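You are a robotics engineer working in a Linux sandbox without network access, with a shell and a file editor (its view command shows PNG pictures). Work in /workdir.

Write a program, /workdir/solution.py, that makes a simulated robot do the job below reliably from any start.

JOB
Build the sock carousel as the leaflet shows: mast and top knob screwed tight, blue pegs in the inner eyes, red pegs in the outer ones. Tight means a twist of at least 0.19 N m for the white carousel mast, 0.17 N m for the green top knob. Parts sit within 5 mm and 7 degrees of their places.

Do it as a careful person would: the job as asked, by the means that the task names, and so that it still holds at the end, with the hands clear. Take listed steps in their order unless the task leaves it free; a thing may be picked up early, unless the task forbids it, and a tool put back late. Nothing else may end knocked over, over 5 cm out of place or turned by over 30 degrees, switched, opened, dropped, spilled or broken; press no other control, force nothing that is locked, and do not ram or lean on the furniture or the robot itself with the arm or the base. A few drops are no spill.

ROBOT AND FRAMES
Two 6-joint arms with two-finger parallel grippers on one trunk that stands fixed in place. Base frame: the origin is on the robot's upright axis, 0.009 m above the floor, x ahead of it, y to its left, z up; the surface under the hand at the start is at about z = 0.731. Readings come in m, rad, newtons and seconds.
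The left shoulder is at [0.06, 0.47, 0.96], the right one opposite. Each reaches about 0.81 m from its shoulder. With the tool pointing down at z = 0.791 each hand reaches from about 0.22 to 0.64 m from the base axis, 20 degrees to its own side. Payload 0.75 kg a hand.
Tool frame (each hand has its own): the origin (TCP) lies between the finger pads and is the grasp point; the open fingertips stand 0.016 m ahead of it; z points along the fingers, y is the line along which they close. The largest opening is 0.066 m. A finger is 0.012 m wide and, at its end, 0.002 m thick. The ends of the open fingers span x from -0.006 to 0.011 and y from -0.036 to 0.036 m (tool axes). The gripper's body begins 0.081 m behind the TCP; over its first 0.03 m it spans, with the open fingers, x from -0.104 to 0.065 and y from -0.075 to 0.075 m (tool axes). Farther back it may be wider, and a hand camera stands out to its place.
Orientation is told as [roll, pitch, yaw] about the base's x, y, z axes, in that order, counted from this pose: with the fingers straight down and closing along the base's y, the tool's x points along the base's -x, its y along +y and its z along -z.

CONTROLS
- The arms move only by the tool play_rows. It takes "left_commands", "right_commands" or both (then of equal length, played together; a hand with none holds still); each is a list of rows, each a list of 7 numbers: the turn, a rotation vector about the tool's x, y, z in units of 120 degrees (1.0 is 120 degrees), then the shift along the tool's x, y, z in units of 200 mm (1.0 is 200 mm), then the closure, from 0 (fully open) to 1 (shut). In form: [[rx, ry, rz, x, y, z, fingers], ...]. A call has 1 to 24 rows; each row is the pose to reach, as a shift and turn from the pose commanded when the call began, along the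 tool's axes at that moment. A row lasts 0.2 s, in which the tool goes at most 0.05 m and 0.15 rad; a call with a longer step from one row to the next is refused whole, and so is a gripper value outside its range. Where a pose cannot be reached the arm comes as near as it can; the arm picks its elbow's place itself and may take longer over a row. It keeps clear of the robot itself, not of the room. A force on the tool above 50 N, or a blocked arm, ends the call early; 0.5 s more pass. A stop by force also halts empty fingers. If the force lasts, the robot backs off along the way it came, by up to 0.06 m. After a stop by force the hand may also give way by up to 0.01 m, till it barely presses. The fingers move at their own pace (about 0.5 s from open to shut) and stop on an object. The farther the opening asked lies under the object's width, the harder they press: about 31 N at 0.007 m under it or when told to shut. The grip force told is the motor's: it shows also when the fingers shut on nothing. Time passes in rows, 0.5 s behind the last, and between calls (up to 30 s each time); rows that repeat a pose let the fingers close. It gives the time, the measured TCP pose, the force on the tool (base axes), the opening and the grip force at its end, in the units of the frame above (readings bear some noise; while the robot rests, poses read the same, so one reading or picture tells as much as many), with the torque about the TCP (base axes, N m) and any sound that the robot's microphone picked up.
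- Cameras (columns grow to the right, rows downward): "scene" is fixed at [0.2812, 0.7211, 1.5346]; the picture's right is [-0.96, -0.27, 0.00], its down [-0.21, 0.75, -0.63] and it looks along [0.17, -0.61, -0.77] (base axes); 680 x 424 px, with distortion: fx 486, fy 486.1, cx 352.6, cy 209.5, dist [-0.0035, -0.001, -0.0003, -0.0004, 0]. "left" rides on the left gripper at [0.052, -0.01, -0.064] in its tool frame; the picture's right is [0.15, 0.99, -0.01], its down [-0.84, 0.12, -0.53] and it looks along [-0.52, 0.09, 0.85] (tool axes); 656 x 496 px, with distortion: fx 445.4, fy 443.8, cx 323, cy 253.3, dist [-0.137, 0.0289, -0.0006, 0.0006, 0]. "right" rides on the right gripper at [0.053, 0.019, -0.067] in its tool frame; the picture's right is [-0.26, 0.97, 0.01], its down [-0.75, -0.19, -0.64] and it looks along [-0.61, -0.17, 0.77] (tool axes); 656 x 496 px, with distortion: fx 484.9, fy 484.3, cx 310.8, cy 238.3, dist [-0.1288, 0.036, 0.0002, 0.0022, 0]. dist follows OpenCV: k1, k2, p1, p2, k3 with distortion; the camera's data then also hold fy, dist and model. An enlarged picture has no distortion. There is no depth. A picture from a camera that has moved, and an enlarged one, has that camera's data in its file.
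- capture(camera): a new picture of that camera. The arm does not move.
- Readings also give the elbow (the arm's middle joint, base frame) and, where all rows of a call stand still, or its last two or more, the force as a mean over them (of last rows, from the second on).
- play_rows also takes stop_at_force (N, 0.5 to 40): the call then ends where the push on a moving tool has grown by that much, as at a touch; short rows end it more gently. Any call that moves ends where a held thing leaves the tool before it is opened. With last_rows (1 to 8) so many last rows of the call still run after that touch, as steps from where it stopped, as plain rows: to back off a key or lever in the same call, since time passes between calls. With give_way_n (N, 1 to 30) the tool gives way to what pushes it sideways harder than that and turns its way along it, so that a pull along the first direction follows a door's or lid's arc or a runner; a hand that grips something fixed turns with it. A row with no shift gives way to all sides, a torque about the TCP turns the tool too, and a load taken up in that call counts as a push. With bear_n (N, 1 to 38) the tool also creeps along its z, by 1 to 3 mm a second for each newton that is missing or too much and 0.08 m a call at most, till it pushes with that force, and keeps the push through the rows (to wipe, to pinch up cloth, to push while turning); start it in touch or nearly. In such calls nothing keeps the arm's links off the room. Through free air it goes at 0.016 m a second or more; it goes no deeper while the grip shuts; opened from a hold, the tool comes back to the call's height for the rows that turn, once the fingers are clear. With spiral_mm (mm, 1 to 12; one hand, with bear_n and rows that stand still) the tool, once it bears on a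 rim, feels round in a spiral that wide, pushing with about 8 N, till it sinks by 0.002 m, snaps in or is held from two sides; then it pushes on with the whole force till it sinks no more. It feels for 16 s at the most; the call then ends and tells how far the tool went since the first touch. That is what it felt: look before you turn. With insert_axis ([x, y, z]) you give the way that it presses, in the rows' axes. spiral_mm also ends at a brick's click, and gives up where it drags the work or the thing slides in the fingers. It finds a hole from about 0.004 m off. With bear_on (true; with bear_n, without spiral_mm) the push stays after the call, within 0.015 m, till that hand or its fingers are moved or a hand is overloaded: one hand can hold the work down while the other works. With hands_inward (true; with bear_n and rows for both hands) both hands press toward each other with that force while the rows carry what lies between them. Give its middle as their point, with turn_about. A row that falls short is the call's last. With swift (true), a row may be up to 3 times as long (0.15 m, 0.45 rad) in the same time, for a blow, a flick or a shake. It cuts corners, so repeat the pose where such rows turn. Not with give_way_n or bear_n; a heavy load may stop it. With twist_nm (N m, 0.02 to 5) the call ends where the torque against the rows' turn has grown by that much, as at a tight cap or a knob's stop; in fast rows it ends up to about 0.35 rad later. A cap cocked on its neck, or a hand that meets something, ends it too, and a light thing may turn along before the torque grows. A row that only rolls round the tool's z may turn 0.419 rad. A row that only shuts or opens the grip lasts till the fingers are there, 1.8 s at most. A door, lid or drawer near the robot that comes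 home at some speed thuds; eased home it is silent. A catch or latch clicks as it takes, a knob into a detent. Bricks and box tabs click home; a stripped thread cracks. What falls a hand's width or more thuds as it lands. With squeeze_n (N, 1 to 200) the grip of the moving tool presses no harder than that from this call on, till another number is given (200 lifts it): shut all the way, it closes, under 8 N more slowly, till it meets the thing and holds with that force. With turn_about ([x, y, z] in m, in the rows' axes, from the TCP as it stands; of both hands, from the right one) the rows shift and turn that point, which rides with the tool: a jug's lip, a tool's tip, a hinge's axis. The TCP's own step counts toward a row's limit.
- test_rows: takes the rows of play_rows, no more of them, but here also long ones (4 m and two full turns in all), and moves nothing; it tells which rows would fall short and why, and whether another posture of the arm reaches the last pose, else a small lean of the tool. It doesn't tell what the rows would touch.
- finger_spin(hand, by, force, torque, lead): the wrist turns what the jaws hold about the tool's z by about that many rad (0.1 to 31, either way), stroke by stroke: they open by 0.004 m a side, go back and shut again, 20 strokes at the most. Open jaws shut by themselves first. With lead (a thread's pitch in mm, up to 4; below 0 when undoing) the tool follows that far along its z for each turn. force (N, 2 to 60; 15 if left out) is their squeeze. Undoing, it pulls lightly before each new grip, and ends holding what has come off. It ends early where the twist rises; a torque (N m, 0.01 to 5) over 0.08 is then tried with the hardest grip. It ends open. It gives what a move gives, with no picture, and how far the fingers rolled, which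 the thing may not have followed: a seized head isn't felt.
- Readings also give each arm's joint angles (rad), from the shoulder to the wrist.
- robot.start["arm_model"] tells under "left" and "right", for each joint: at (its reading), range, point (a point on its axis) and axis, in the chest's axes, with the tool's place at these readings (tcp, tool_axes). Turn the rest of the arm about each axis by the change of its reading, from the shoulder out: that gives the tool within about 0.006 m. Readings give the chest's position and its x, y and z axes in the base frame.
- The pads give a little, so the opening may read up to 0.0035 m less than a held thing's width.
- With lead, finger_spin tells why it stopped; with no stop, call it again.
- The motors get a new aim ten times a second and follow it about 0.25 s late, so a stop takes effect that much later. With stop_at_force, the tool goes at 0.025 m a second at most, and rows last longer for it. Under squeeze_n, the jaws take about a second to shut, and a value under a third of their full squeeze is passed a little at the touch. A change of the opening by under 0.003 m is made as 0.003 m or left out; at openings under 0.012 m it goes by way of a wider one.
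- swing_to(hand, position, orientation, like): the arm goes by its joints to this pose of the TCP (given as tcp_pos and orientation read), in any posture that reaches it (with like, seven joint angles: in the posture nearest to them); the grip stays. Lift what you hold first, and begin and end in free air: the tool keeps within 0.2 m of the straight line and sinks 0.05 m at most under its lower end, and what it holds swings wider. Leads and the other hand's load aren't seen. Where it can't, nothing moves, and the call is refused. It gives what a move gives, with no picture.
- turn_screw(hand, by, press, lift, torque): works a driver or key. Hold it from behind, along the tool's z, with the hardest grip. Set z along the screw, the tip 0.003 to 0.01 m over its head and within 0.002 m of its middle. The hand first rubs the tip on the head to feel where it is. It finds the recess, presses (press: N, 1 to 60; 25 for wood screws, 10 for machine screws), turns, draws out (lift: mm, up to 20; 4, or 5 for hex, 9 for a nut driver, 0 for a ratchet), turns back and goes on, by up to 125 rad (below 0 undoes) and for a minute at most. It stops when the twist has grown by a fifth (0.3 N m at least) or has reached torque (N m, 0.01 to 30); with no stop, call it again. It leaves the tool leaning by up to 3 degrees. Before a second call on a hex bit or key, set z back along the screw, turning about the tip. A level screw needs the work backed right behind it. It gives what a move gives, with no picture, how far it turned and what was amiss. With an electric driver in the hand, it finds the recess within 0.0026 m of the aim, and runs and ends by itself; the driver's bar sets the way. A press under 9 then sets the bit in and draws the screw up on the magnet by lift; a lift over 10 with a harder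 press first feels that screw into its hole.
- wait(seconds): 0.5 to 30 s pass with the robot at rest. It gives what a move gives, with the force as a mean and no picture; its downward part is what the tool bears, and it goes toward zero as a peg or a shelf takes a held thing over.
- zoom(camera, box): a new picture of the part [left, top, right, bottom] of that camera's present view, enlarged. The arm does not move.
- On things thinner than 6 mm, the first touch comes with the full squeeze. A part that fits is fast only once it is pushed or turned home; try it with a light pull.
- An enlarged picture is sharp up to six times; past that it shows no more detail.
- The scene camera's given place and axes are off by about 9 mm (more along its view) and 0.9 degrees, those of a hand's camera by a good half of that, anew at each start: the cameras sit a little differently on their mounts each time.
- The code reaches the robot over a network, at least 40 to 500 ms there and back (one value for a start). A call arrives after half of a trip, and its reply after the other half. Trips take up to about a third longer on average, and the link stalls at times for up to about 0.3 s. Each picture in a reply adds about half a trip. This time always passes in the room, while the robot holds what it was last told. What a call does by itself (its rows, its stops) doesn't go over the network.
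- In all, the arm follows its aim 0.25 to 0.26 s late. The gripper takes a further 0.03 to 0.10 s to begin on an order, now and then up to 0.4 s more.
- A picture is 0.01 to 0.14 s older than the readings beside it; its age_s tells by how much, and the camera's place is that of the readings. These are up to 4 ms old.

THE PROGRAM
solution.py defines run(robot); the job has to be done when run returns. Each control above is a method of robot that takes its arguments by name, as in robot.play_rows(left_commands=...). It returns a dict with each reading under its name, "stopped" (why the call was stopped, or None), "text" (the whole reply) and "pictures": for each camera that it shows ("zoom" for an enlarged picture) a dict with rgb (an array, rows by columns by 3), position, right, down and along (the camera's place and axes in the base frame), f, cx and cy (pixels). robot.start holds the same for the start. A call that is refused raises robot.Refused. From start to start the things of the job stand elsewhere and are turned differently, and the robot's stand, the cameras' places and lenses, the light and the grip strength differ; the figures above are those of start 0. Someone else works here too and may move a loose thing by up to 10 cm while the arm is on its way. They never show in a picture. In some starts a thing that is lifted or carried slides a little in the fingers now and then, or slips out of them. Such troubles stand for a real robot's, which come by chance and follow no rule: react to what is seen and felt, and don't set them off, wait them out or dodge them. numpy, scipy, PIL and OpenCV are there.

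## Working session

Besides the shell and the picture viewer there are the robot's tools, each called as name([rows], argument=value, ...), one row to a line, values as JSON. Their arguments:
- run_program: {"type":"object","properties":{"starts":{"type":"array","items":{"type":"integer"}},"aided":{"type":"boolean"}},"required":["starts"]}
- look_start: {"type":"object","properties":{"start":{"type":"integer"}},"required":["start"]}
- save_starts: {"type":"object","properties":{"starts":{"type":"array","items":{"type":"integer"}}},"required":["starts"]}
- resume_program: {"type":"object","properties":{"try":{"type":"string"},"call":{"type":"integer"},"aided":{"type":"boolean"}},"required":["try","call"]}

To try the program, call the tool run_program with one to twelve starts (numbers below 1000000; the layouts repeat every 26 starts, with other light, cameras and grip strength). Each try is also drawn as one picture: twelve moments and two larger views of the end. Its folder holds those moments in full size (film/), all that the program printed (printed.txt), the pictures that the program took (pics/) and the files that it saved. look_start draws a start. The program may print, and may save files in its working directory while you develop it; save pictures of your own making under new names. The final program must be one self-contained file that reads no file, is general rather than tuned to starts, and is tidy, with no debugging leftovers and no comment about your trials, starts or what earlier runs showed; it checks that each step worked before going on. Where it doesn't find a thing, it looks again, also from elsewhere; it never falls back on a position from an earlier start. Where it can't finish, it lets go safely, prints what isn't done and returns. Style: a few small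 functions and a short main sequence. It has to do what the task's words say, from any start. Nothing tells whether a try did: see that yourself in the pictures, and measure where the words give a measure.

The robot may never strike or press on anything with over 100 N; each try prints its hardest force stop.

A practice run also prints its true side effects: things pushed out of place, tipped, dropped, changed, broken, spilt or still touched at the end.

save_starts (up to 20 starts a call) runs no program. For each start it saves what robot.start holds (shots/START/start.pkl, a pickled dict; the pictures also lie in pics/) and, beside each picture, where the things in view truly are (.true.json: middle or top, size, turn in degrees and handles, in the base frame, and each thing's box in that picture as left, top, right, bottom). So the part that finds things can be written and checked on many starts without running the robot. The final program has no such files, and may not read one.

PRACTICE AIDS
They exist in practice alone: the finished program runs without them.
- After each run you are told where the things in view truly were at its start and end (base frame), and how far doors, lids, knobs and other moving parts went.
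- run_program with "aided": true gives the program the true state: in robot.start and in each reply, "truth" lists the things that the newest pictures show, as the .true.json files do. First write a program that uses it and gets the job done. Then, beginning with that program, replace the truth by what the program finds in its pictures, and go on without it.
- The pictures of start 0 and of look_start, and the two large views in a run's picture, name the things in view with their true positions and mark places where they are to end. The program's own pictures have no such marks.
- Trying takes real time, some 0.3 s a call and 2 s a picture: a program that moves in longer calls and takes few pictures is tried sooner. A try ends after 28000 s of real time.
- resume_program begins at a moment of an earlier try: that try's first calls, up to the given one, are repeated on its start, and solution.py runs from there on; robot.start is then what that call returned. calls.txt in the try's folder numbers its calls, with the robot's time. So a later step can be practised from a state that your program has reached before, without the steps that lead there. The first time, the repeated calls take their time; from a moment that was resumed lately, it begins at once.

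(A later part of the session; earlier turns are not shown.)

View /workdir/view/last_ten.png

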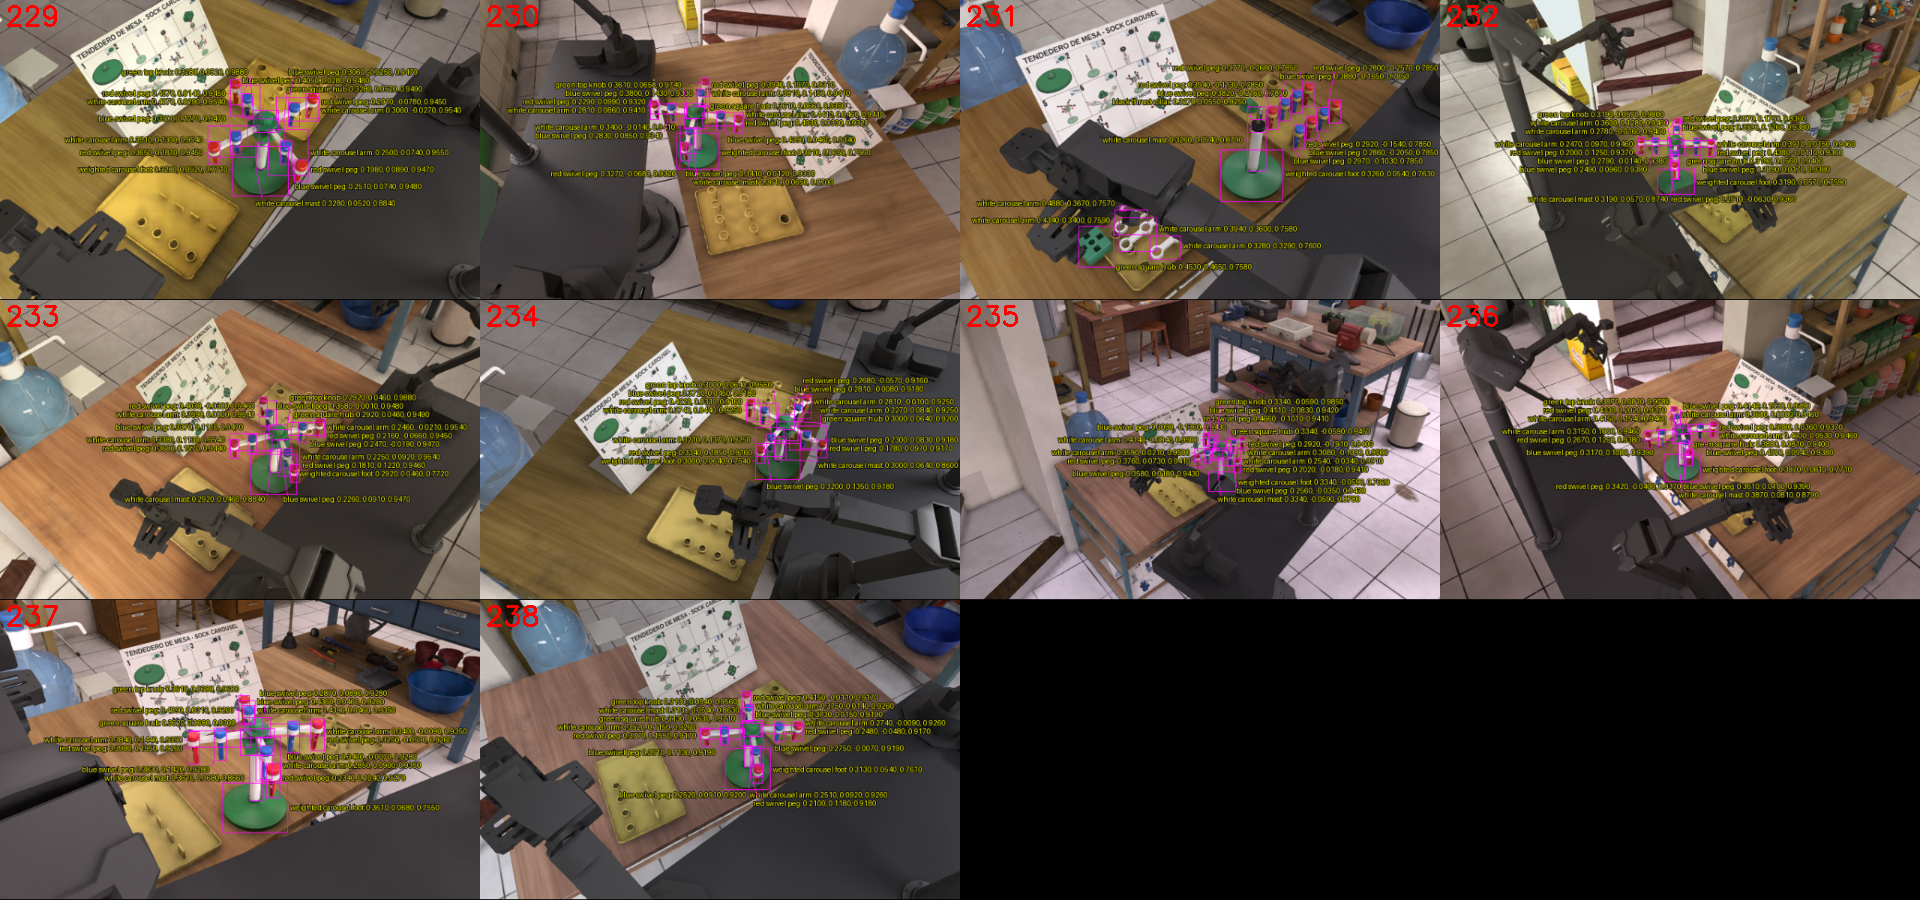

